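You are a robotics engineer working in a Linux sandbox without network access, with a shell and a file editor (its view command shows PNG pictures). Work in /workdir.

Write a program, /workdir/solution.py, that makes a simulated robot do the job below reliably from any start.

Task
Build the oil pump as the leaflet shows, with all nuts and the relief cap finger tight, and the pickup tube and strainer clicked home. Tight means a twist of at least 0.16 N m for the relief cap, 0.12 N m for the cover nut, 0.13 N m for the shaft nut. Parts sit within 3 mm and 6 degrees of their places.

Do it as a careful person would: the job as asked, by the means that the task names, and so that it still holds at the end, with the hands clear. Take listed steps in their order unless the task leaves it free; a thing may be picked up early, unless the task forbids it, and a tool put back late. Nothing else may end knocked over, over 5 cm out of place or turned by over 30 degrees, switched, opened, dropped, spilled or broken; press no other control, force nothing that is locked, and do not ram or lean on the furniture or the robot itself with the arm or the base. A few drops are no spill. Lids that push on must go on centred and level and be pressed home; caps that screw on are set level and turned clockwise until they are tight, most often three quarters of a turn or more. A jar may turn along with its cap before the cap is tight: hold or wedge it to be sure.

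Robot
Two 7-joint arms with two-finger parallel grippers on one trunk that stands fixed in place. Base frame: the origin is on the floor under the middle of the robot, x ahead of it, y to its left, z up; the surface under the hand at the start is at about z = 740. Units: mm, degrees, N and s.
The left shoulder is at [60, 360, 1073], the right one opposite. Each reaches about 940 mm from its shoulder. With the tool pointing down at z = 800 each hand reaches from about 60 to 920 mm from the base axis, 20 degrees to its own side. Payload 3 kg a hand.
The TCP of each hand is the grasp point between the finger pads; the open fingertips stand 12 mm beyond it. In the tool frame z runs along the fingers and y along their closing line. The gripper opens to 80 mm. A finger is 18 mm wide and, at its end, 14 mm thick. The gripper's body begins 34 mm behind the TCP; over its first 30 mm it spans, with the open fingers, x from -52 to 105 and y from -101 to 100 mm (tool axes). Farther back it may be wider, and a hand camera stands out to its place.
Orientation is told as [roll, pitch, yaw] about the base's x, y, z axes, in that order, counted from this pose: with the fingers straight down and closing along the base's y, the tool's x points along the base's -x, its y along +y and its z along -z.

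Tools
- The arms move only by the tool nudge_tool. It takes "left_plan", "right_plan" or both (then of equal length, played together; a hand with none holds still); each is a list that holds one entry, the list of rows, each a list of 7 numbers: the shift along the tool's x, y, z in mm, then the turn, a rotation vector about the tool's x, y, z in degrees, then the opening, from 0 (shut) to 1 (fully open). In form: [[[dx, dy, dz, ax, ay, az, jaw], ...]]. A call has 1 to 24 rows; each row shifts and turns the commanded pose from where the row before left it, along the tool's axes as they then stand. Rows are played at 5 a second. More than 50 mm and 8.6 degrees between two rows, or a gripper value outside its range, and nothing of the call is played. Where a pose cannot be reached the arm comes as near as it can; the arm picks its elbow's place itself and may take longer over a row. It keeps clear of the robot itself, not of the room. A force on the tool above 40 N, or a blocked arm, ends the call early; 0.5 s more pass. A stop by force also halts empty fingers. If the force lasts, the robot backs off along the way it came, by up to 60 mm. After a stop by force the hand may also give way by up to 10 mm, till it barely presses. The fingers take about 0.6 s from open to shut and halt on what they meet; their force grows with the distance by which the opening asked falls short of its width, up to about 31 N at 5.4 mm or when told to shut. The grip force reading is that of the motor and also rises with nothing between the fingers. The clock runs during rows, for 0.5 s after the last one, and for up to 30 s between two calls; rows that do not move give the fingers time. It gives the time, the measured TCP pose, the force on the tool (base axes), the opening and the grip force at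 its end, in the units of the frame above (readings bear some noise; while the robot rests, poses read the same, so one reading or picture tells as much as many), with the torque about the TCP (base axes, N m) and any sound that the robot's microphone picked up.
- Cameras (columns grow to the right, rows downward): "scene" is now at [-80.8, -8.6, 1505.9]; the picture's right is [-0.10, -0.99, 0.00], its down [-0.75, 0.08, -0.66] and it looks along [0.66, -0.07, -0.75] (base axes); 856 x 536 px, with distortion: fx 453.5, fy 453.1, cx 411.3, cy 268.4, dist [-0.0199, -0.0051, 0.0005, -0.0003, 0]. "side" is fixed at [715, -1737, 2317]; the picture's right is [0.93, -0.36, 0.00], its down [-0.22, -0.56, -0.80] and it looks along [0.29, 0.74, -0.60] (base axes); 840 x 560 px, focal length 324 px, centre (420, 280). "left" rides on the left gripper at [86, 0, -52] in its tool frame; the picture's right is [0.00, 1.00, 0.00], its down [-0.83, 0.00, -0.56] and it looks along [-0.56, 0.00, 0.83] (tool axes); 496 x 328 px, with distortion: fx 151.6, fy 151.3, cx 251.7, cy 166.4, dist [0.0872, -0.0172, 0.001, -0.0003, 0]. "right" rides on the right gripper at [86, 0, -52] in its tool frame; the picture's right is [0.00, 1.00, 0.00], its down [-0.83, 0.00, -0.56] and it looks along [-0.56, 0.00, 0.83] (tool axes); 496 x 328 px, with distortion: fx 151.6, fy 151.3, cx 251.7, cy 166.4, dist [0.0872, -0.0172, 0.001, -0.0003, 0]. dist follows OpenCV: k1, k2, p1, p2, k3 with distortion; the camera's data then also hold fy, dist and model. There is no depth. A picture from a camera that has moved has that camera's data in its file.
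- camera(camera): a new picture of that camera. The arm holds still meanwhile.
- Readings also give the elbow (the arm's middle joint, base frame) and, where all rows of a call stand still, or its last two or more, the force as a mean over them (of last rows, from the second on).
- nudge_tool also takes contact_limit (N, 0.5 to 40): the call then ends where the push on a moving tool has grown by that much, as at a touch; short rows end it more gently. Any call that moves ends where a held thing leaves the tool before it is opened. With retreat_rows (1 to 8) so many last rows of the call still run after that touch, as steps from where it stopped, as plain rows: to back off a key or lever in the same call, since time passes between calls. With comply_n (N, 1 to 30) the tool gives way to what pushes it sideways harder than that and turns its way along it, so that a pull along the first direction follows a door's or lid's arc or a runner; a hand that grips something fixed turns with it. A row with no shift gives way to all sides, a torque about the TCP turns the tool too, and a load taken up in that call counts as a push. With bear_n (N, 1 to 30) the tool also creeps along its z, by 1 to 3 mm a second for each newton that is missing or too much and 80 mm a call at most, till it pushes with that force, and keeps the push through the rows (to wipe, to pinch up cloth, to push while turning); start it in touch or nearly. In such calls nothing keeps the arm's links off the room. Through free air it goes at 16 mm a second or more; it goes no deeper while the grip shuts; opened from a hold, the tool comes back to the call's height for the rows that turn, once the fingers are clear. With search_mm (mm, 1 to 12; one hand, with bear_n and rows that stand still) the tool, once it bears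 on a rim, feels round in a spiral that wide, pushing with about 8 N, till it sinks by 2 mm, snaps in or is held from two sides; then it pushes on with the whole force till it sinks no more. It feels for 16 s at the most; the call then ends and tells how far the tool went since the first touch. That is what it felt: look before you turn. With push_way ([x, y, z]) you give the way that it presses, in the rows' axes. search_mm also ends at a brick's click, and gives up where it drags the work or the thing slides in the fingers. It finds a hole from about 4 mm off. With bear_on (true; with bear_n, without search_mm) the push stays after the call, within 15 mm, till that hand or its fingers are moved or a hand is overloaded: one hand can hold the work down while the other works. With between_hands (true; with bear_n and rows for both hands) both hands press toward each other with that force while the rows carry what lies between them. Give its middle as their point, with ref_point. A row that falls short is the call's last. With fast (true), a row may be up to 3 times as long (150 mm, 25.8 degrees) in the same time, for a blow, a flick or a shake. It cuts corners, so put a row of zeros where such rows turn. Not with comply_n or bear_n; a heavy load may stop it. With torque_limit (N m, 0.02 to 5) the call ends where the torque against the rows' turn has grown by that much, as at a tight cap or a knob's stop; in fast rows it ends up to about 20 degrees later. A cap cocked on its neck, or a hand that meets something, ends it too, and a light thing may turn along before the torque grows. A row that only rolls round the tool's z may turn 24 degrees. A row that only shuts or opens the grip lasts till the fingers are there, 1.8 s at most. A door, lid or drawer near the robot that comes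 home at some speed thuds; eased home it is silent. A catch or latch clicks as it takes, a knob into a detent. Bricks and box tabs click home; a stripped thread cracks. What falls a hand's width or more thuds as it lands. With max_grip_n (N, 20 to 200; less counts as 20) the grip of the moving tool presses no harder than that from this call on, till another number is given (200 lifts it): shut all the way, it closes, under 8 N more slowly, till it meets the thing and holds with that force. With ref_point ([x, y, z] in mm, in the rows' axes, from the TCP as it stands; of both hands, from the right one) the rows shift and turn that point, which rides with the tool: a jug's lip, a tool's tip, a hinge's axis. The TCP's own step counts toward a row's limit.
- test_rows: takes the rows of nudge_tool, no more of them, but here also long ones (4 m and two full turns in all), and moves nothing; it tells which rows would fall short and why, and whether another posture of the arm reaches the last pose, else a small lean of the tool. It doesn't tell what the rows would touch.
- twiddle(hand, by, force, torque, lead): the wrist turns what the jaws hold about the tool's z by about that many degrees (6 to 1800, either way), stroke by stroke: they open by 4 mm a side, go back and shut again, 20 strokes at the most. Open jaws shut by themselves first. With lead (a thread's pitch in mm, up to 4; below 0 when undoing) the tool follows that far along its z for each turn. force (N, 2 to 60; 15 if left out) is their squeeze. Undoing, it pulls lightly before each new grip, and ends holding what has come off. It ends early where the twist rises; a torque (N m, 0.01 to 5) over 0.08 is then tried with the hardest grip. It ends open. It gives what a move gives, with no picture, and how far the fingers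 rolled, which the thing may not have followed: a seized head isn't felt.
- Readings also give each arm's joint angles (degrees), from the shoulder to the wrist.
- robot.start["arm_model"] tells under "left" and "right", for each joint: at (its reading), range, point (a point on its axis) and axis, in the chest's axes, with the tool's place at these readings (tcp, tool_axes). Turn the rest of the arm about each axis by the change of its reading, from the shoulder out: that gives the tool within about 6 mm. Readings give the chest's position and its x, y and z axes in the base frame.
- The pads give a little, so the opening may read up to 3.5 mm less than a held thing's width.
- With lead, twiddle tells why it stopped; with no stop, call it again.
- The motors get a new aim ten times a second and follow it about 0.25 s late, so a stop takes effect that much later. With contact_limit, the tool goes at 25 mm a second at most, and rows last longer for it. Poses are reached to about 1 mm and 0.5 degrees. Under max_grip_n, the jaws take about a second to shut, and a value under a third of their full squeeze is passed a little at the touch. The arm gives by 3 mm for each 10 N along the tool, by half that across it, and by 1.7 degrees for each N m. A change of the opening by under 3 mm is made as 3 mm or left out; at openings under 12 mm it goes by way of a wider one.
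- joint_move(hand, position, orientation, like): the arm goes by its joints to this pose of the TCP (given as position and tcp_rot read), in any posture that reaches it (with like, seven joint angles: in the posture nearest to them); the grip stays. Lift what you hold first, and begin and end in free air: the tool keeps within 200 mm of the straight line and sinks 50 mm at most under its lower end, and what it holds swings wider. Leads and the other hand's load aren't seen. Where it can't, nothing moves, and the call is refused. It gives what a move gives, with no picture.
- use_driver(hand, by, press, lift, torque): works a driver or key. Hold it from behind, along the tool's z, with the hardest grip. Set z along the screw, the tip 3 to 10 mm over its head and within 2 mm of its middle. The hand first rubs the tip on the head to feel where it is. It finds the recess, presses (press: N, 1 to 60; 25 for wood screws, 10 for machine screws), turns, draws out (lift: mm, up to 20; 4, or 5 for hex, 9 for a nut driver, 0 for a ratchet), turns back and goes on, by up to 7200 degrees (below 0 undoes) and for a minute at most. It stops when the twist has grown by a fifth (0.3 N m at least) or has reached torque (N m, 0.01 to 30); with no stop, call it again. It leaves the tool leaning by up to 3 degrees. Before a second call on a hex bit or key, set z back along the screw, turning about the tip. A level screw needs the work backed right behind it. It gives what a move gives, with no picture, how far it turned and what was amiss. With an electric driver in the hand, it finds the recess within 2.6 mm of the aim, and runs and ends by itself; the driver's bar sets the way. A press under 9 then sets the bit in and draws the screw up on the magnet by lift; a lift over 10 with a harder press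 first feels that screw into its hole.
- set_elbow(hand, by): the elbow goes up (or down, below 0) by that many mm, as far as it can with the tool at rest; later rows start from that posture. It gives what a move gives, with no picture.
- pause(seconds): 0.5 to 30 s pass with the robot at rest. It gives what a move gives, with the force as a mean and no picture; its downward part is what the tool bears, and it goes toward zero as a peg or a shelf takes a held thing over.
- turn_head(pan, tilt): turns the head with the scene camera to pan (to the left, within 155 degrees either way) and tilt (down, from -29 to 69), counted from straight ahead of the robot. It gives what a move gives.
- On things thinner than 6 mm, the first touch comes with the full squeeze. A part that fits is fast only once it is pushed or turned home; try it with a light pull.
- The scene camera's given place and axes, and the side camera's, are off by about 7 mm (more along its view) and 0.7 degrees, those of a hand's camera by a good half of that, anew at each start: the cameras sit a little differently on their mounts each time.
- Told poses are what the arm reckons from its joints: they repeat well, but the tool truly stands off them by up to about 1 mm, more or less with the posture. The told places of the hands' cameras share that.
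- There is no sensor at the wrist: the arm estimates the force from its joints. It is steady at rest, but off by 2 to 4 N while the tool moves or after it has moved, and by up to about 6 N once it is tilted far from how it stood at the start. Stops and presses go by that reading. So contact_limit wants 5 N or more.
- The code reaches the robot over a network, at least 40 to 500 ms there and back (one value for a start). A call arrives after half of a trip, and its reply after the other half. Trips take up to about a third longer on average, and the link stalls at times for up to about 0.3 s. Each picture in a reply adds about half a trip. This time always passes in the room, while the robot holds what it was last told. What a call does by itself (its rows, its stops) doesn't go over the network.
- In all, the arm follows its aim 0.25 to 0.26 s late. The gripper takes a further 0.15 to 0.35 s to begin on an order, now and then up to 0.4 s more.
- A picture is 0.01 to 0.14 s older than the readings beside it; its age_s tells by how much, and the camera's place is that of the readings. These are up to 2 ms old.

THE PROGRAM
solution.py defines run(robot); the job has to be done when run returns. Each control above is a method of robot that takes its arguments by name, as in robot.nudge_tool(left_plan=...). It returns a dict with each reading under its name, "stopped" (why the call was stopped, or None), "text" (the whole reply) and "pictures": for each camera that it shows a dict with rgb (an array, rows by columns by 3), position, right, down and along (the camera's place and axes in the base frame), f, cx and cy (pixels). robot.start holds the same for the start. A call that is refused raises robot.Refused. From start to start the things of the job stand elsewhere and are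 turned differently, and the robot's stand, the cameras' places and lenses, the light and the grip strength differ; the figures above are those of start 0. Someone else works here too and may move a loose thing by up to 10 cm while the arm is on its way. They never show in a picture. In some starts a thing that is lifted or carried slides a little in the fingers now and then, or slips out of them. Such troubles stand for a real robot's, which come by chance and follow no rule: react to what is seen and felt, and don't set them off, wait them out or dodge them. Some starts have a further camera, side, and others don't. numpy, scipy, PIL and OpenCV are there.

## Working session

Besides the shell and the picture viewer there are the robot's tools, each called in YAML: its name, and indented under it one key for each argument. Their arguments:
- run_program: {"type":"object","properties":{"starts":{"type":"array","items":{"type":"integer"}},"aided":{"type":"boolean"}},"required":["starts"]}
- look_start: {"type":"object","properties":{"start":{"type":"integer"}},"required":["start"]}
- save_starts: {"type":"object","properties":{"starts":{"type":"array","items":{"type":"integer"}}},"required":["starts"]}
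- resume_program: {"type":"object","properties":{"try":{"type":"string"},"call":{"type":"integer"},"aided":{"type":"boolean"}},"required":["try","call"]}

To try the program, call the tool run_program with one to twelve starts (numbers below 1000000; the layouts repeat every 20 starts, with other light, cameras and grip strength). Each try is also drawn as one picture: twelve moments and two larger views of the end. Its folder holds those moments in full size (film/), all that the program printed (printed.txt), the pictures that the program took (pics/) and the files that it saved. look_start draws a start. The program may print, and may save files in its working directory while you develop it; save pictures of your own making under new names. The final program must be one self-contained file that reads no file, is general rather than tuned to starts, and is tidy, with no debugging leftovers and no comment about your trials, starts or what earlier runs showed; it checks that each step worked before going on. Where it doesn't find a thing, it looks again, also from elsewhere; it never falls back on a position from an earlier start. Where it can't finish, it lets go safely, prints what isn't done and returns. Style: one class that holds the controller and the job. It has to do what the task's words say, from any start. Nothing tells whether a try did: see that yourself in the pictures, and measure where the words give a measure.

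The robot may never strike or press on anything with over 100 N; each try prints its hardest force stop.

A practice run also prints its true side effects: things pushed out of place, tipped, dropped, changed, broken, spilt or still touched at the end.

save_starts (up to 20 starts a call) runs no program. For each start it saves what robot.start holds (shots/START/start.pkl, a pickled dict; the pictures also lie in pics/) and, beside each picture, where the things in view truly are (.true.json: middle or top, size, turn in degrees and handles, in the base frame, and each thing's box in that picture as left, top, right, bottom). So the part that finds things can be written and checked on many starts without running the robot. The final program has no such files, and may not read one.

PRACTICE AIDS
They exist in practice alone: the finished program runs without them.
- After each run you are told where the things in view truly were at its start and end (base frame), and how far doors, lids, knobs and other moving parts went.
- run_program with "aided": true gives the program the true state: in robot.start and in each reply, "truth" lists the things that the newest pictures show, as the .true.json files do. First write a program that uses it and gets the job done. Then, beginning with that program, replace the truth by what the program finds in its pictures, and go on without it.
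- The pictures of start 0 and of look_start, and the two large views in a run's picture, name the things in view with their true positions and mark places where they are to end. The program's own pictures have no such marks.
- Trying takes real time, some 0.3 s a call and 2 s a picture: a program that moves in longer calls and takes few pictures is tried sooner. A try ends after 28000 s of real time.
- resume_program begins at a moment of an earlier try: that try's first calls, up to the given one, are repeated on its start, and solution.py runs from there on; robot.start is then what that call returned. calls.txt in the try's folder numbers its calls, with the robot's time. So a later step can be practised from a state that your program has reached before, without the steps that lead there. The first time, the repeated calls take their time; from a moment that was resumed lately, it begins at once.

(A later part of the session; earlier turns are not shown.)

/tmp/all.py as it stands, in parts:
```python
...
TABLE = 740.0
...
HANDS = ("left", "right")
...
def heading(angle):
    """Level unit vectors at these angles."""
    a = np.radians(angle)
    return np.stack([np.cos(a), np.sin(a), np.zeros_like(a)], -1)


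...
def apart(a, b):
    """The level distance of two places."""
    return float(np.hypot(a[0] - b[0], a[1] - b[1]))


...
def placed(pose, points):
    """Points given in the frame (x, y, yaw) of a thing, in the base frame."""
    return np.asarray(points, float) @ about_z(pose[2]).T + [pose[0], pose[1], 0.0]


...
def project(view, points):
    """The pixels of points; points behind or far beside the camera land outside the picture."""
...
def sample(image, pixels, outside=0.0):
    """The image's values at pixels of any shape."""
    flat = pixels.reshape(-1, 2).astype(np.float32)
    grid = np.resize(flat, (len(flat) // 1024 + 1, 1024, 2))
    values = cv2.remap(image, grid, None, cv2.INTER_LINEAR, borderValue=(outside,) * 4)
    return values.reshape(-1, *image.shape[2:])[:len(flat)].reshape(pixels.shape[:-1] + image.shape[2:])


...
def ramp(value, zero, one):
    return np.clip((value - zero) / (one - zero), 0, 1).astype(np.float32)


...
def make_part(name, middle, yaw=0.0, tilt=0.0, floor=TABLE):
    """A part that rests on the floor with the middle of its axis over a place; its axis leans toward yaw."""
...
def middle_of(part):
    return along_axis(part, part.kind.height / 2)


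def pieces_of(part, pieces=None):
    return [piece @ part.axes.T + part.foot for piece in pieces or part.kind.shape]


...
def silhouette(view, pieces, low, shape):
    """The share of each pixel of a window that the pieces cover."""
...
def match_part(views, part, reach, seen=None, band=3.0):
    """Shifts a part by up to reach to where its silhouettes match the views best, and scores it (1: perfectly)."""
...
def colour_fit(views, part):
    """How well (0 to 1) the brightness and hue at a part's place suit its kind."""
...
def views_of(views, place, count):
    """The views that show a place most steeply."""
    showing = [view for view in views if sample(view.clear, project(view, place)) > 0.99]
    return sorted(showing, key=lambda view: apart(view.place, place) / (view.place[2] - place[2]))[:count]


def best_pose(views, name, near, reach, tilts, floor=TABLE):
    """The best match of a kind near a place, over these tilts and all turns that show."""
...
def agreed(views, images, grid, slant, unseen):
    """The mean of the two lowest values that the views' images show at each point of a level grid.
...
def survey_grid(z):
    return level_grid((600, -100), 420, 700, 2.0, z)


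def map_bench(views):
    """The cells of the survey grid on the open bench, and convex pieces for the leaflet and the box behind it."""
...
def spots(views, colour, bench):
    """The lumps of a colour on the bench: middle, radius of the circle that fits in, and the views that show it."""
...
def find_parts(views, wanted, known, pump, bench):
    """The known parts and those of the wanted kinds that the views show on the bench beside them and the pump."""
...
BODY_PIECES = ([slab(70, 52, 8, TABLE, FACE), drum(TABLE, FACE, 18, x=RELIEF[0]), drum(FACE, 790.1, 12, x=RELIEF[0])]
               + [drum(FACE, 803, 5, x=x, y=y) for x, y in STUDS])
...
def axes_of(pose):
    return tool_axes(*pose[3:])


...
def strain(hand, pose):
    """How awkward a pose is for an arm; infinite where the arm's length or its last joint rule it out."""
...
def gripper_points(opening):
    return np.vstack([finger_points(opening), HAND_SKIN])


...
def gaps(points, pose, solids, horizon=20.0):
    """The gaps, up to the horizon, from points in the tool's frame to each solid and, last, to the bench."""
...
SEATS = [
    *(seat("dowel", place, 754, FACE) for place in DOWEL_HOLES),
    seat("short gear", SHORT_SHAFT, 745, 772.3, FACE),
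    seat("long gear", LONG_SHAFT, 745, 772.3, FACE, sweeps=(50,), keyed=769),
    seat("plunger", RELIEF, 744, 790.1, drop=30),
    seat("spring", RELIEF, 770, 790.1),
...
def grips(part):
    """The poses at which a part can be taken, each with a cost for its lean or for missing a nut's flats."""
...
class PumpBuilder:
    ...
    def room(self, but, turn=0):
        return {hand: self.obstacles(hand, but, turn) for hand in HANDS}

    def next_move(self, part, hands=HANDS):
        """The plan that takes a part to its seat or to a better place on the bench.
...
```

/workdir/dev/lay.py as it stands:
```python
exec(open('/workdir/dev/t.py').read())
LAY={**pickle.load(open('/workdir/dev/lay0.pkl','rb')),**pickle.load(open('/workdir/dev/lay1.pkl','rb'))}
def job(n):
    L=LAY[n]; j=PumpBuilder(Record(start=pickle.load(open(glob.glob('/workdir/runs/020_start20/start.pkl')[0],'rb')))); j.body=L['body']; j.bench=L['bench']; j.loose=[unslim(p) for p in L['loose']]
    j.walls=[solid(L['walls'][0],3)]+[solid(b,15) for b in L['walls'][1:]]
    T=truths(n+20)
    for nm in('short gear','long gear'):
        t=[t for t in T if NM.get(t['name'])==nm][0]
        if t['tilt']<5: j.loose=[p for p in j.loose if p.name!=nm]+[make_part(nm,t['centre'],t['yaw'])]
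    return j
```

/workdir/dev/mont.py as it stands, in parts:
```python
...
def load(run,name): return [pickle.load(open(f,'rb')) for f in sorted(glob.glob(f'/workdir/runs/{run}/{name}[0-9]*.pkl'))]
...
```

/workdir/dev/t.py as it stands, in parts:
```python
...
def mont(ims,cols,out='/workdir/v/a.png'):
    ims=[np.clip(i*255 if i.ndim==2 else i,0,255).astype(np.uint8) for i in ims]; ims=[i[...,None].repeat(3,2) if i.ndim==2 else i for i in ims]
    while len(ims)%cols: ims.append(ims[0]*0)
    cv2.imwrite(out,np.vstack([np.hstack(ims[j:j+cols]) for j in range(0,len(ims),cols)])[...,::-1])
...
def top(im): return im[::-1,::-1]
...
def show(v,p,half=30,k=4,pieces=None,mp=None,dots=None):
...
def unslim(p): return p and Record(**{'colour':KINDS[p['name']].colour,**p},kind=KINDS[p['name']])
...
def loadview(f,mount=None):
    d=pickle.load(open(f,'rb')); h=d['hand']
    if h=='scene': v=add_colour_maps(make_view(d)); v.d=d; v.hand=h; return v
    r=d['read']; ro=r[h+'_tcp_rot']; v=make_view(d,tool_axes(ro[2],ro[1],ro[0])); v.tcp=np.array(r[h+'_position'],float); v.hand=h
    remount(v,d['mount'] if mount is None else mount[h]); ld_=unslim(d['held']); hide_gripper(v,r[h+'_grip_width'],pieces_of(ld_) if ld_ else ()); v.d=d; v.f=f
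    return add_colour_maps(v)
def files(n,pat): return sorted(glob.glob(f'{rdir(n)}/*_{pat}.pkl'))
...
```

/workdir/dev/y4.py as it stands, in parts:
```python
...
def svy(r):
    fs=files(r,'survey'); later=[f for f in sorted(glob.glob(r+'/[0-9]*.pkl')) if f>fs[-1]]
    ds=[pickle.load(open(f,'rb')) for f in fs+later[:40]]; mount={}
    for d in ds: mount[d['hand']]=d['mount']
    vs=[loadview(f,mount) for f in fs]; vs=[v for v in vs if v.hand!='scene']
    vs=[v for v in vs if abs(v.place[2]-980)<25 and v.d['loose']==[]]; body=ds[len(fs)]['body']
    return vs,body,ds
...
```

View /workdir/v/a.png

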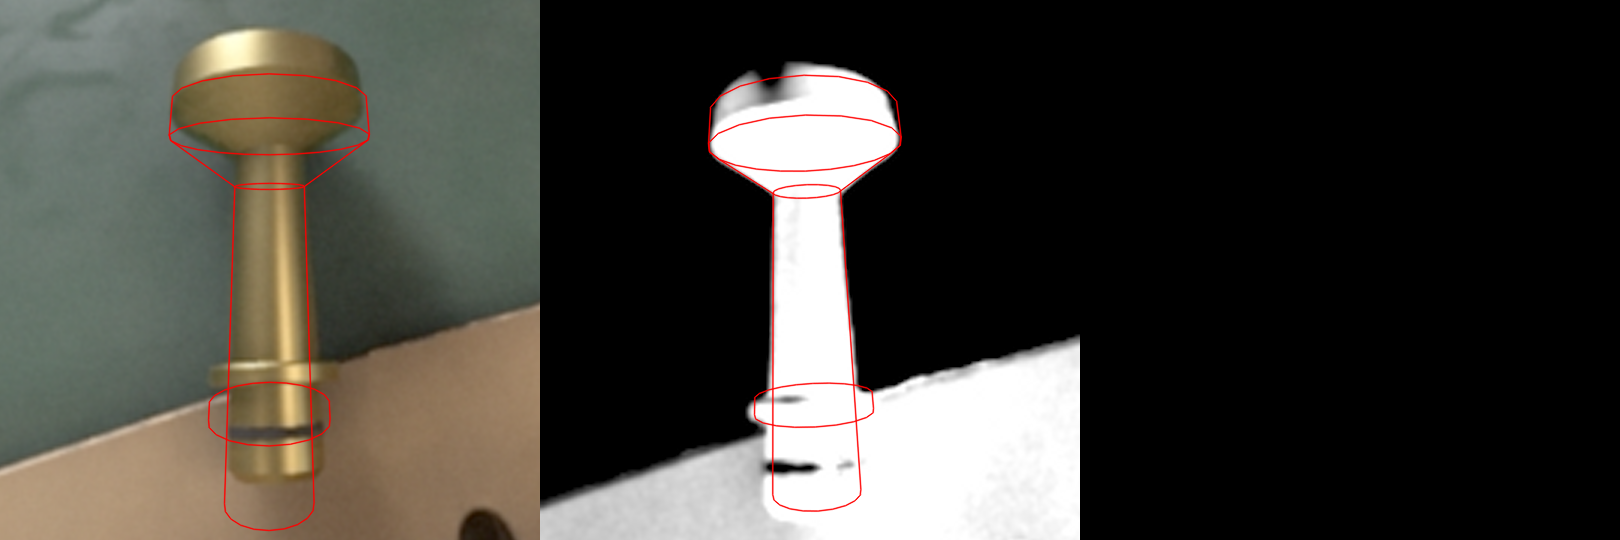

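```bash
cd /workdir; cat > dev/jb.py <<'E'
exec(open('/workdir/dev/lay.py').read())
I=lambda a:np.rint(a).astype(int).tolist()
def jobat(f,n):
    d=pickle.load(open(f,'rb')); j=job(n%20); j.body=d['body']; j.loose=[unslim(p) for p in d['loose']]; j.fitted=d['nfit']; j.search=lambda:None; return j,d
E
cat > dev/a4.py <<'E'
exec(open('/workdir/dev/jb.py').read())
fs=files(122,'search'); print([os.path.basename(f)[:4] for f in fs])
j,d=jobat(fs[-1],122); print([t for t in d['truth'] if 'spring' in t['name']],j.body)
for yaw in (3,183):
  p=make_part('spring',(505.5,31),yaw,90); j.loose=[q for q in j.loose if q.name!='spring']+[p]; R=j.room([p]); pts=gripper_points(36)
  o=[(round(gaps(pts,pose,R[h])[:-1].min(),1),h[0],I(pose)) for lean,pose in grips(p) for h in HANDS if strain(h,pose)<np.inf]
  print(yaw,sorted(o,reverse=True)[:6]); t0=time.time(); pl=j.next_move(p); print(pl and (I(pl.pick),I(pl.put)),time.time()-t0)
print([(q.name,I(middle_of(q))) for q in j.loose if apart(middle_of(q),(505,31))<150])
E
python dev/a4.py
```

```text
['0074', '0076', '0078', '0080', '0082', '0084', '0086', '0088', '0090', '0092', '0094', '0096', '0099', '0101', '0103', '0105', '0107', '0109', '0111', '0113', '0116', '0118', '0120', '0123', '0220', '0223', '0225', '0227', '0229', '0231', '0233', '0235', '0243', '0246', '0249', '0251', '0253', '0255', '0257', '0259', '0261', '0264', '0266', '0268', '0271', '0274', '0276', '0279', '0282', '0285', '0287', '0289', '0296', '0298', '0300', '0302']
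[{'name': 'relief spring', 'centre': [506.0, 31.0, 747.0], 'size': [15.0, 15.0, 36.0], 'yaw': 3.0, 'tilt': 90, 'foot_top_z': [737.0, 758.0]}] [577.95 -33.65 268.09]
3 [(np.float64(-5.7), 'r', [521, 32, 754, 183, 5, 0]), (np.float64(-5.7), 'r', [521, 32, 754, 3, -5, 0]), (np.float64(-5.7), 'l', [521, 32, 754, 3, -5, 0]), (np.float64(-5.7), 'l', [521, 32, 754, -177, 5, 0]), (np.float64(-6.3), 'r', [521, 32, 755, 183, 10, 0]), (np.float64(-6.3), 'r', [521, 32, 755, 3, -10, 0])]
None 24.385847091674805
183 [(np.float64(-5.1), 'r', [488, 30, 756, 3, -20, 0]), (np.float64(-5.1), 'r', [488, 30, 756, 3, -25, 0]), (np.float64(-5.1), 'l', [488, 30, 756, 3, -20, 0]), (np.float64(-5.1), 'l', [488, 30, 756, 3, -25, 0]), (np.float64(-5.2), 'r', [489, 30, 755, 3, -10, 0]), (np.float64(-5.2), 'r', [488, 30, 756, 3, -30, 0])]
None 22.486010789871216
[('rack', [521, 169, 747]), ('cover nut', [433, -44, 746]), ('spring', [506, 31, 748])]
```

```bash
cd /workdir; cat >> dev/a4.py <<'E'
for yaw,pose in ((3,[521,32,754,183,5,0]),(183,[488,30,756,3,-20,0]),(183,[488,30,754,3,0,0])):
    pose=np.array(pose,float); P=pts@axes_of(pose).T+pose[:3]
    for b in R['right']:
        g=(P@b.faces[:,:3].T+b.faces[:,3]).max(1)
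        if g.min()<1.5: print(pose,b.low,b.high,g.min().round(1),pts[g.argmin()].round())
E
sed -i 's/t0=time.time(); pl=j.next_move(p); print(pl and (I(pl.pick),I(pl.put)),time.time()-t0)//' dev/a4.py; python dev/a4.py | tail -8; python - <<'E'
exec(open('/workdir/dev/t.py').read())
fs=files(122,'search')[-4:]
vs=[loadview(f) for f in fs]; p=make_part('spring',(505.5,31),3,90)
mont([show(v,p,70,3) for v in vs],4)
E
```

```text
183 [(np.float64(-5.1), 'r', [488, 30, 756, 3, -20, 0]), (np.float64(-5.1), 'r', [488, 30, 756, 3, -25, 0]), (np.float64(-5.1), 'l', [488, 30, 756, 3, -20, 0]), (np.float64(-5.1), 'l', [488, 30, 756, 3, -25, 0]), (np.float64(-5.2), 'r', [489, 30, 755, 3, -10, 0]), (np.float64(-5.2), 'r', [488, 30, 756, 3, -30, 0])]
[('rack', [521, 169, 747]), ('cover nut', [433, -44, 746]), ('spring', [506, 31, 748])]
[521.  32. 754. 183.   5.   0.] [ 523.92 -105.08  720.  ] [631.99  37.78 780.3 ] -5.6 [ 9. 32. 12.]
[521.  32. 754. 183.   5.   0.] [535.88  19.62 720.  ] [545.87  29.62 803.  ] -1.5 [ 21.   5. -35.]
[521.  32. 754. 183.   5.   0.] [442.58  55.15 718.5 ] [600.22 282.43 755.5 ] -3.3 [ -9. -32.   3.]
[488.  30. 756.   3. -20.   0.] [442.58  55.15 718.5 ] [600.22 282.43 755.5 ] -5.1 [ 7. 32.  5.]
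[488.  30. 754.   3.   0.   0.] [535.88  19.62 720.  ] [545.87  29.62 803.  ] -3.3 [-53.  -7. -44.]
[488.  30. 754.   3.   0.   0.] [442.58  55.15 718.5 ] [600.22 282.43 755.5 ] -5.4 [ 9. 32. 12.]
```

View /workdir/v/a.png

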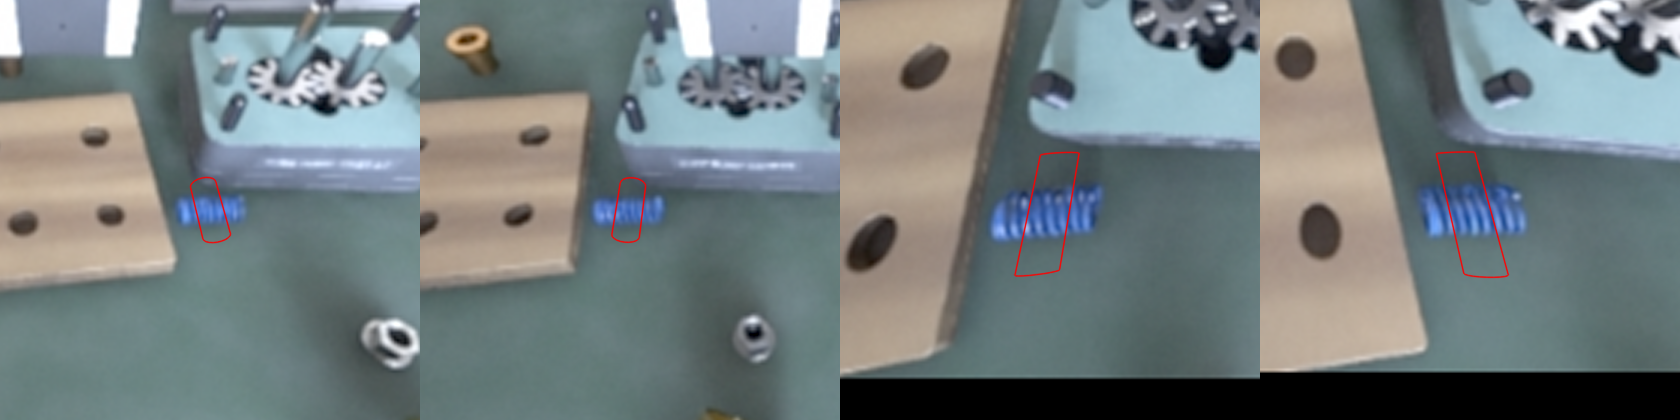

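```bash
cd /workdir; cat dev/z2.py; grep -h -B3 -A0 "heard\|left the tool\|leaves\|slipped" runs/030_start1{22,34,30}/log.txt | sed -E "s/ j\[[^]]*\]//" | grep -v "snap\|click" | cut -c1-250 | head -30
```

```text
import re,glob,numpy as np
for r in sorted(glob.glob('/workdir/runs/02[4-9]_start*')+glob.glob('/workdir/runs/0[3-9]*_start*')):
    try: P=open(r+'/printed.txt').read().split('\n'); L=open(r+'/log.txt').read().split('\n')
    except: continue
    for i,l in enumerate(P):
        if 'slipped out' in l:
            m=re.search(r'#(\d+)',P[i+1]); 
            if not m: print(r[-12:],l); continue
            n=int(m[1]); k=[j for j,x in enumerate(L) if x.startswith(f'#{n} ')][0]
            body=[x for x in L[:k] if x.startswith('> body')]; b=np.array(eval(body[-1].split('] ')[0][7:]+']')) if body else None
            g=[j for j in range(k) if re.search(r'nudge1 ',L[j])][-1]
            P0=eval(re.search(r'\[.*?\]',L[g])[0]); P1=eval(re.search(r'\[.*?\]',L[k])[0])
            t=lambda x:float(re.search(r' t(\S+)',x)[1])
            f=[x for x in P[i+1:i+6] if 'found' in x]
            print(r[-12:],l.split(':')[0],'calls',n-int(L[g].split()[0][1:]),'dt',round(t(L[k])-t(L[g]),1),'pick',np.rint(P0[:2]),'noticed',np.rint(P1),'body',np.rint(b[:2]),f[0].strip()[6:] if f else '')
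#212 camera right hover_spring
#213 t419.4 nudge6 r [310.8, 157.3, 777.4] [0.2, 0.1, 89.5] F[-2.3, -1.6, 0.6] M0.2 w36.4 g0 {'contact_limit': 8}  
#214 t420.7 nudge1 r [309.9, 157.3, 776.9] [-0.1, 0.1, 89.9] F[-2.8, -2.6, 1.4] M0.13 w13.4 g42   
#215 t423.6 nudge10 r [569.1, 22.9, 857.1] [-0.1, 0.2, 61.5] F[0.1, -2.7, -0.4] M-0.03 w0.0 g28  stopped in row 10 (right hand): the held thing left the tool ['stopped in row 10 (right hand): the held thing left the tool; the commanded pose is now th
--
#88 camera left hover_dowel
#89 t207.9 nudge6 l [580.0, 230.6, 787.2] [0.0, -0.2, -50.1] F[-0.2, 0.3, -0.2] M-0.09 w30.1 g0 {'contact_limit': 8}  
#90 t209.2 nudge1 l [580.1, 230.6, 787.1] [0.0, -0.2, -50.1] F[-0.1, 0.5, -0.1] M-0.11 w8.8 g34   
#91 t212.0 nudge13 l [578.6, 54.9, 906.9] [0.1, -0.3, -28.9] F[0.6, 0.7, -0.7] M-0.06 w0.0 g26  stopped in row 9 (left hand): the held thing left the tool ['heard: thud', 'stopped in row 9 (left hand): the held thing left the tool; the commanded pose
--
#250 camera right hover_bush
#251 t501.5 nudge5 r [456.1, 209.1, 770.7] [0.0, 0.1, -179.6] F[-0.4, 1.6, 1.1] M0.13 w45.8 g0 {'contact_limit': 8}  
#252 t503.2 nudge1 r [456.1, 209.1, 770.8] [0.0, 0.1, -179.6] F[-0.7, 1.4, 1.0] M0.11 w24.6 g45   
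#253 t504.9 nudge12 r [504.4, 162.7, 852.0] [-0.1, -0.1, -177.6] F[-1.6, 2.6, 0.5] M0.21 w0.0 g32  stopped in row 4 (right hand): the held thing left the tool ['stopped in row 4 (right hand): the held thing left the tool; the commanded pose is now th
--
#857 t1784.2 nudge2 r [738.2, -103.2, 872.1] [0.4, -42.4, 72.3] F[-5.8, 3.8, 12.0] M-0.03 w51.3 g45 {'contact_limit': 7}  
#858 t1785.0 nudge1 r [738.3, -103.1, 872.1] [0.4, -42.3, 72.3] F[-7.4, 2.4, 15.9] M-0.04 w51.3 g45   
#859 t1785.8 nudge1 r [738.3, -103.1, 872.0] [0.4, -42.3, 72.3] F[-8.4, 2.3, 19.5] M-0.03 w51.3 g45   
--
#883 t1816.6 nudge1 r [739.6, -99.6, 879.0] [-0.2, -0.1, 62.4] F[-8.7, 0.2, 15.0] M0.16 w56.8 g45   
#884 t1817.4 nudge1 r [739.7, -99.6, 878.9] [-0.2, -0.1, 62.4] F[-10.2, -0.5, 18.2] M0.15 w56.8 g45   
#885 t1818.2 nudge1 r [739.7, -99.6, 878.9] [-0.3, -0.1, 62.4] F[-11.3, -1.3, 21.6] M0.15 w56.8 g45   
```

```bash
cd /workdir; python dev/z2.py 2>&1 | cut -c1-200; grep -h "heard: thud" runs/0[23]*_start*/log.txt | wc -l
```

```text
/024_start60 strainer calls 8 dt 22.8 pick [ 511. -169.] noticed [ 510. -170.  770.] body [622. -22.] er: the pump's body was not found
/024_start64 short gear calls 1 dt 1.7 pick [461. 152.] noticed [483. 129. 925.] body [ 618. -143.] 
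/024_start64 short gear calls 1 dt 2.3 pick [459. 157.] noticed [535.  70. 924.] body [ 618. -143.] 
/024_start64 long gear calls 1 dt 1.7 pick [517.  62.] noticed [524.  51. 910.] body [ 619. -143.] 
/024_start64 bush calls 1 dt 1.5 pick [532. 128.] noticed [534. 123. 868.] body [ 618. -142.] 
/025_start61 cover calls 20 dt 130.1 pick [ 632. -422.] noticed [ 733. -232.  917.] body [ 576. -132.] [('cover', [693, -300, 752], 0, 0.77)]
/025_start71 plunger calls 1 dt 2.3 pick [504. 228.] noticed [620.  88. 855.] body [679. -91.] [('tube', [692, 64, 759], 77.1, 0.44)]
027_start100 bush calls 1 dt 1.6 pick [494.  14.] noticed [494.  15. 883.] body [620. -19.] [('bush', [496, 13, 752], 0, 0.85)]
027_start100 drive gear calls 1 dt 1.9 pick [ 703. -210.] noticed [ 684. -180.  850.] body [620. -20.] [('drive gear', [702, -211, 750], 0, 0.76)]
027_start107 bush calls 1 dt 1.7 pick [484.  24.] noticed [482.  12. 890.] body [492. -88.] [('bush', [511, 36, 752], 0, 0.6)]
027_start114 bush calls 1 dt 3.7 pick [838. 128.] noticed [579.   2. 891.] body [519. -37.] [('bush', [659, -53, 752], 80, 0.84)]
027_start114 bush calls 1 dt 3.2 pick [666. -37.] noticed [654. -31. 798.] body [519. -37.] [('bush', [674, -34, 752], 0, 0.59)]
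028_start106 short gear calls 1 dt 2.0 pick [738. -55.] noticed [696. -33. 924.] body [614. -31.] [('short gear', [739, -54, 773], 0, 0.59)]
028_start106 bush calls 1 dt 1.7 pick [550.  77.] noticed [552.  70. 869.] body [614. -32.] [('bush', [543, 76, 752], 0, 0.88)]
028_start116 bush calls 1 dt 1.5 pick [482. 306.] noticed [514. 263. 851.] body [ 697. -132.] [('bush', [484, 304, 752], 0, 0.87)]
030_start120 short gear calls 1 dt 2.1 pick [510. 125.] noticed [514. 123. 922.] body [621. -18.] [('short gear', [514, 129, 773], 0, 0.6)]
030_start120 bush calls 1 dt 2.1 pick [496.  17.] noticed [510.  11. 890.] body [621. -18.] [('bush', [498, 24, 752], 0, 0.86)]
030_start120 strainer calls 1 dt 3.5 pick [ 507. -495.] noticed [ 632. -221.  897.] body [620. -17.] [('strainer', [628, -286, 746], 0, 0.75)]
030_start122 spring calls 1 dt 2.9 pick [310. 157.] noticed [569.  23. 857.] body [578. -34.] [('spring', [505, 31, 748], 90, 0.86)]
Traceback (most recent call last):
  File "/workdir/dev/z2.py", line 15, in <module>
    print(r[-12:],l.split(':')[0],'calls',n-int(L[g].split()[0][1:]),'dt',round(t(L[k])-t(L[g]),1),'pick',np.rint(P0[:2]),'noticed',np.rint(P1),'body',np.rint(b[:2]),f[0].strip()[6:] if f else '')
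                                                                                                                                                               ~^^^^
TypeError: 'NoneType' object is not subscriptable
6
```

```bash
cd /workdir; cat > dev/a5.py <<'E'
exec(open('/workdir/dev/jb.py').read())
fs=files(134,'search')[:4]; vs=[loadview(f) for f in fs]
ims=[show(v,make_part('dowel',(470,-221)),50,3) for v in vs]+[show(v,make_part('dowel',(588,112),0,0,754),50,3) for v in vs]
vs=[loadview(f) for f in files(122,'survey')]; p=make_part('cover nut',(285,-528)); near=views_of(vs,p.foot,4); print([I(v.place) for v in near])
ims+=[show(v,p,50,3) for v in near]
mont(ims,4)
j=job(2); g=survey_grid(TABLE); d=np.linalg.norm(g[...,:2]-p.foot[:2],axis=-1)<15; print(j.bench[d].mean())
b,w=map_bench(vs); print(b[d].mean(),[ (x.min(0),x.max(0)) for x in w]); print(match_part(near,p,8).score)
cv2.imwrite('/workdir/v/b.png',top(b).astype(np.uint8)*128+top(d).astype(np.uint8)*127)
E
python dev/a5.py
```

```text
[[300, -619, 981], [299, -409, 980], [-88, -14, 1497], [762, -410, 1045]]
1.0
1.0 [(array([ 706., -395.,  740.]), array([ 901.,   27., 1008.])), (array([ 762., -698.,  940.]), array([ 948., -400.,  940.]))]
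0.38113694822227123
```

View /workdir/v/a.png

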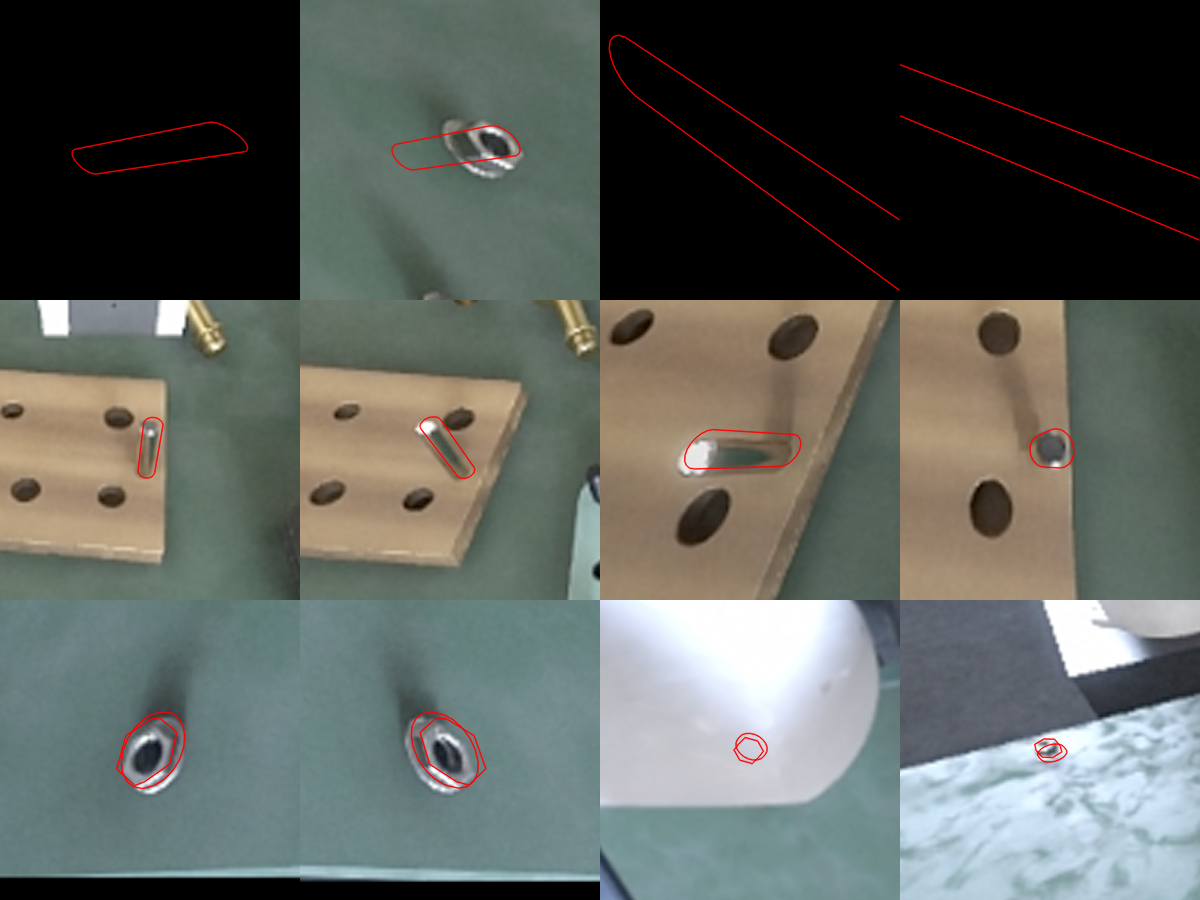

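```bash
cd /workdir; cat dev/y4.py | head -30; cat dev/z3.py
```

```text
exec(open('/workdir/dev/t.py').read())
def svy(r):
    fs=files(r,'survey'); later=[f for f in sorted(glob.glob(r+'/[0-9]*.pkl')) if f>fs[-1]]
    ds=[pickle.load(open(f,'rb')) for f in fs+later[:40]]; mount={}
    for d in ds: mount[d['hand']]=d['mount']
    vs=[loadview(f,mount) for f in fs]; vs=[v for v in vs if v.hand!='scene']
    vs=[v for v in vs if abs(v.place[2]-980)<25 and v.d['loose']==[]]; body=ds[len(fs)]['body']
    return vs,body,ds
if __name__=='__main__' and len(sys.argv)>1:
  ims=[]
  for n in sys.argv[1:]:
    r=rdir(int(n)); vs,body,ds=svy(r); bench,walls=map_bench(vs); print(n,len(vs))
    for s in spots(vs,'warm',bench):
        if s.radius>20: p=best_pose(s.views,'rack',s.place,35,[0]); print(s.place,s.radius,p.foot,p.yaw,p.score)
    g=survey_grid(TABLE+6); im=np.dstack([agreed(vs,[v.maps['warm'] for v in vs],g,55,0),agreed(vs,[v.maps['grey'] for v in vs],g,55,0),bench*.4]); ims.append(top(im*255))
  mont(ims,2)
exec(open('/workdir/dev/y4.py').read().split("if __name__")[0])
runs=sorted(sum([glob.glob(f'/workdir/runs/{p}_start*') for p in sys.argv[2:]],[]))
for r in runs[int(sys.argv[1])::2]:
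    try: vs,body,ds=svy(r)
    except Exception as e: print(r[-12:],'skip',repr(e)[:50]); continue
    t0=time.time(); bench,walls=map_bench(vs)
    f=find_parts(vs,['rack']+[s.name for s in SEATS],[],[placed(body,p) for p in BODY_PIECES],bench)
    T=[t for d in ds[:len(files(r,'survey'))] for t in d['truth'] or []]
    bad=[]
    for p in f:
        c=[t for t in T if p.name in NM.get(t['name'],t['name'])]
        if c and min(apart(t['centre'],middle_of(p)) for t in c)>5: bad.append((p.name,round(min(apart(t['centre'],middle_of(p)) for t in c))))
    print(r[-12:],len(vs),len(f),round(time.time()-t0),'low',[(p.name,p.tilt,round(p.score,2)) for p in f if p.score<.55 or (p.tilt and p.name!='tube')],'rack',[round(p.score,2) for p in f if p.name=='rack'],'BAD' if bad else '',bad or '',flush=True)
```

```bash
cd /workdir; cat > dev/a6.py <<'E'
exec(open('/workdir/dev/y4.py').read().split("if __name__")[0])
vs,body,ds=svy('runs/030_start122'); bench,walls=map_bench(vs)
for s in spots(vs,'grey',bench):
    if apart(s.place,(285,-528))<60 or apart(s.place,(767,-649))<60: p=best_pose(s.views,'cover nut',s.place,12,[0]); print(s.place,s.radius,p.foot,p.score,colour_fit(s.views,p),[round(match_part([v],p,3).score,2) for v in s.views])
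g=survey_grid(TABLE+6); im=np.dstack([agreed(vs,[v.maps['warm'] for v in vs],g,55,0),agreed(vs,[v.maps['grey'] for v in vs],g,55,0),bench*.4]); mont([top(im*255),top(agreed(vs,[v.thing for v in vs],g,68,1))],2)
E
python dev/a6.py
```

```text
[ 285. -529.  746.] 10.790828 [ 284.   -527.99  740.  ] 0.8257115146763857 1.0 [0.85, 0.88, 0.25]
[ 286. -512.  772.] 9.047832 [ 284.64 -524.    740.  ] 0.43545025651676517 1.0 [0.85, 0.77, 0.0]
```

View /workdir/v/a.png

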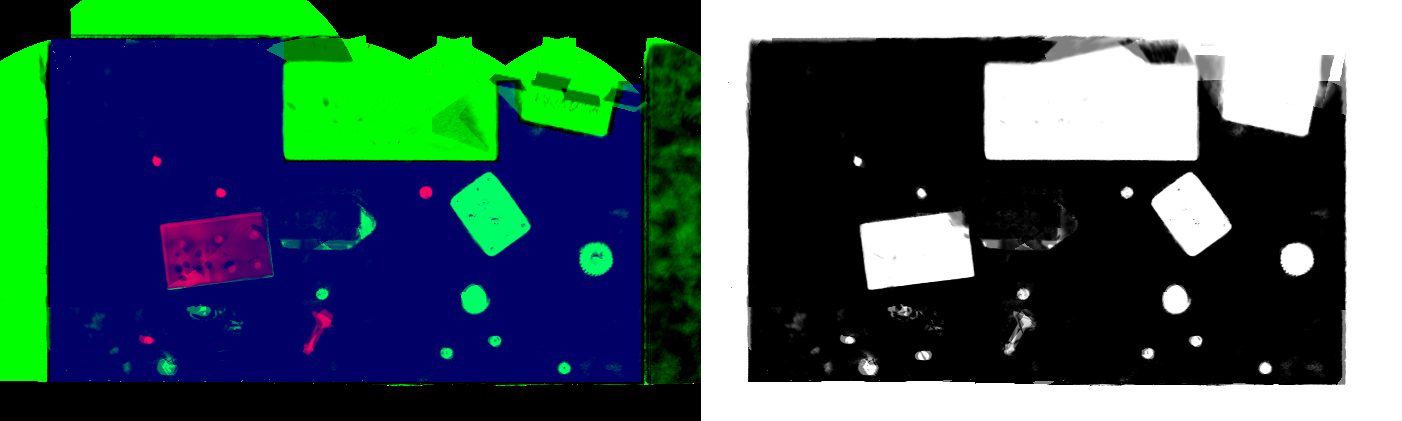

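```bash
cd /workdir; cat > dev/a7.py <<'E'
exec(open('/workdir/dev/jb.py').read())
exec(open('/workdir/dev/y4.py').read().split("if __name__")[0])
fs=files(122,'search')
for f in (fs[0],fs[24]):
    d=pickle.load(open(f,'rb')); print([(p['name'],I(p['foot'][:2]),round(p['score'],2)) for p in d['loose']])
vs,body,ds=svy('runs/030_start122'); bench,walls=map_bench(vs); print(len(vs),len(files(122,'survey')))
f=find_parts(vs,['rack']+[s.name for s in SEATS],[],[placed(body,p) for p in BODY_PIECES],bench); print([(p.name,I(p.foot[:2]),round(p.score,2)) for p in f])
E
python dev/a7.py
```

```text
[('rack', [521, 169], 0.76), ('cover', [593, -380], 0.71), ('tube', [312, -10], 0.61), ('bush', [636, 160], 0.83), ('shaft nut', [637, -252], 0.82), ('bush', [699, 288], 0.79), ('dowel', [479, 239], 0.73), ('spring', [309, 157], 0.72), ('cover nut', [315, -293], 0.71), ('cover nut', [339, -390], 0.71), ('strainer', [424, -348], 0.71), ('dowel', [485, 189], 0.7), ('plunger', [341, 304], 0.7), ('drive gear', [502, -591], 0.69), ('cover nut', [433, -44], 0.68), ('relief cap', [288, 266], 0.62), ('short gear', [397, 205], 0.56), ('long gear', [369, 129], 0.45)]
[('rack', [521, 169], 0.76), ('cover', [593, -380], 0.71), ('tube', [312, -10], 0.61), ('bush', [636, 160], 0.83), ('shaft nut', [637, -252], 0.82), ('bush', [699, 288], 0.79), ('cover nut', [315, -293], 0.71), ('cover nut', [339, -390], 0.71), ('strainer', [424, -348], 0.71), ('drive gear', [502, -591], 0.69), ('cover nut', [433, -44], 0.68), ('relief cap', [288, 266], 0.62), ('cover nut', [766, -654], 0.36)]
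23 33
[('cover', [594, -379], 0.77), ('rack', [521, 169], 0.75), ('tube', [312, -10], 0.63), ('shaft nut', [636, -251], 0.86), ('cover nut', [339, -390], 0.86), ('cover nut', [315, -292], 0.83), ('cover nut', [284, -528], 0.83), ('bush', [636, 160], 0.81), ('bush', [699, 288], 0.79), ('spring', [309, 157], 0.79), ('plunger', [341, 304], 0.78), ('dowel', [479, 239], 0.75), ('strainer', [424, -348], 0.74), ('cover nut', [433, -44], 0.74), ('drive gear', [502, -591], 0.74), ('dowel', [485, 190], 0.72), ('relief cap', [288, 266], 0.71), ('short gear', [397, 205], 0.58), ('long gear', [369, 129], 0.49)]
```

```bash
cd /workdir; cat > dev/a7.py <<'E'
exec(open('/workdir/dev/jb.py').read())
def svy(r):
    fs=files(r,'survey'); later=[f for f in sorted(glob.glob(r+'/[0-9]*.pkl')) if f>fs[-1]]
    ds=[pickle.load(open(f,'rb')) for f in fs+later[:40]]; mount={}
    for d in ds: mount[d['hand']]=d['mount']
    vs=[loadview(f,mount) for f in fs]; vs=[v for v in vs if v.hand!='scene' and v.d['read'][v.hand+'_grip_width']<5]
    k=[i for i,f in enumerate(fs) if ds[i]['hand']=='scene']; vs=[v for v in vs if v.f<fs[k[0]] or v.f>fs[min(k[-1]+8,len(fs)-1)]]
    return vs,ds[len(fs)]['body'],ds
if __name__=='__main__':
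  vs,body,ds=svy('runs/030_start122'); bench,walls=map_bench(vs); print(len(vs),[I(v.place) for v in vs])
  f=find_parts(vs,['rack']+[s.name for s in SEATS],[],[placed(body,p) for p in BODY_PIECES],bench); print([(p.name,I(p.foot[:2]),round(p.score,2)) for p in f])
  place=np.array([285,-529,746.]); ring=place+28*heading(np.arange(0,360,15))
  print([(I(v.place),sample(v.maps['grey'],project(v,ring)).mean().round(2)) for v in views_of(vs,place,6)])
E
python dev/a7.py
```

```text
24 [[304, 418, 976], [455, 418, 976], [454, 207, 976], [305, 208, 976], [304, -3, 976], [455, -1, 976], [447, -201, 987], [298, -199, 987], [298, -409, 987], [447, -410, 987], [448, -619, 987], [299, -619, 987], [610, 418, 976], [757, 415, 977], [757, 206, 977], [609, 207, 976], [609, -4, 976], [754, -1, 1036], [761, -199, 1046], [603, -200, 986], [603, -410, 985], [762, -410, 1045], [761, -620, 987], [603, -620, 986]]
[('rack', [521, 169], 0.76), ('cover', [593, -380], 0.71), ('tube', [312, -10], 0.61), ('bush', [636, 160], 0.83), ('shaft nut', [637, -252], 0.82), ('bush', [699, 288], 0.79), ('dowel', [479, 239], 0.73), ('spring', [309, 157], 0.72), ('cover nut', [315, -293], 0.71), ('cover nut', [339, -390], 0.71), ('strainer', [424, -348], 0.71), ('dowel', [485, 189], 0.7), ('plunger', [341, 304], 0.7), ('drive gear', [502, -591], 0.69), ('cover nut', [433, -44], 0.68), ('relief cap', [288, 266], 0.62), ('short gear', [397, 205], 0.56), ('long gear', [369, 129], 0.45)]
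[([299, -619, 987], np.float32(0.0)), ([298, -409, 987], np.float32(0.0)), ([762, -410, 1045], np.float32(0.98)), ([761, -199, 1046], np.float32(0.89)), ([757, 206, 977], np.float32(0.7))]
```

```bash
cd /workdir; cat > dev/a3.py <<'E'
exec(open('/workdir/dev/t.py').read())
ims=[]
for f in ('runs/030_start127/0674_nadir_tube.pkl',files('runs/030_start127','search')[0],files('runs/027_start107','search')[1]):
    v=loadview(f); p=make_part('tube',(540,140),177,90.5); rack=[unslim(p) for p in v.d['loose'] if p['name']=='rack'][0]
    m=silhouette(v,pieces_of(rack),np.zeros(2),v.clear.shape)>.99; w,o=np.median(v.warm[m]),np.median(v.orange[m]); print(w,o,np.quantile(v.warm[m],[.05,.95]))
    yellow=(v.warm-w)-1.0*(v.orange-o); h=90 if 'nadir' in f else 45; k=150/h
    ims+=[show(v,p,h,k),show(v,middle_of(p),h,k,mp=v.maps['warmer than wood']),show(v,middle_of(p),h,k,mp=ramp(v.warm,w+.06,w+.25)),show(v,middle_of(p),h,k,mp=ramp(np.hypot(np.maximum(v.warm-w,0),1.5*(v.orange-o))*v.maps['warm'],.08,.22)),show(v,middle_of(p),h,k,mp=ramp(yellow,.08,.25)*v.maps['warm'])]
mont(ims,5)
E
python dev/a3.py
```

```text
0.4862517 0.2046855 [0.4  0.59]
0.45057952 0.2014542 [-0.13  0.55]
0.43167794 0.17857246 [0.25 0.52]
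```

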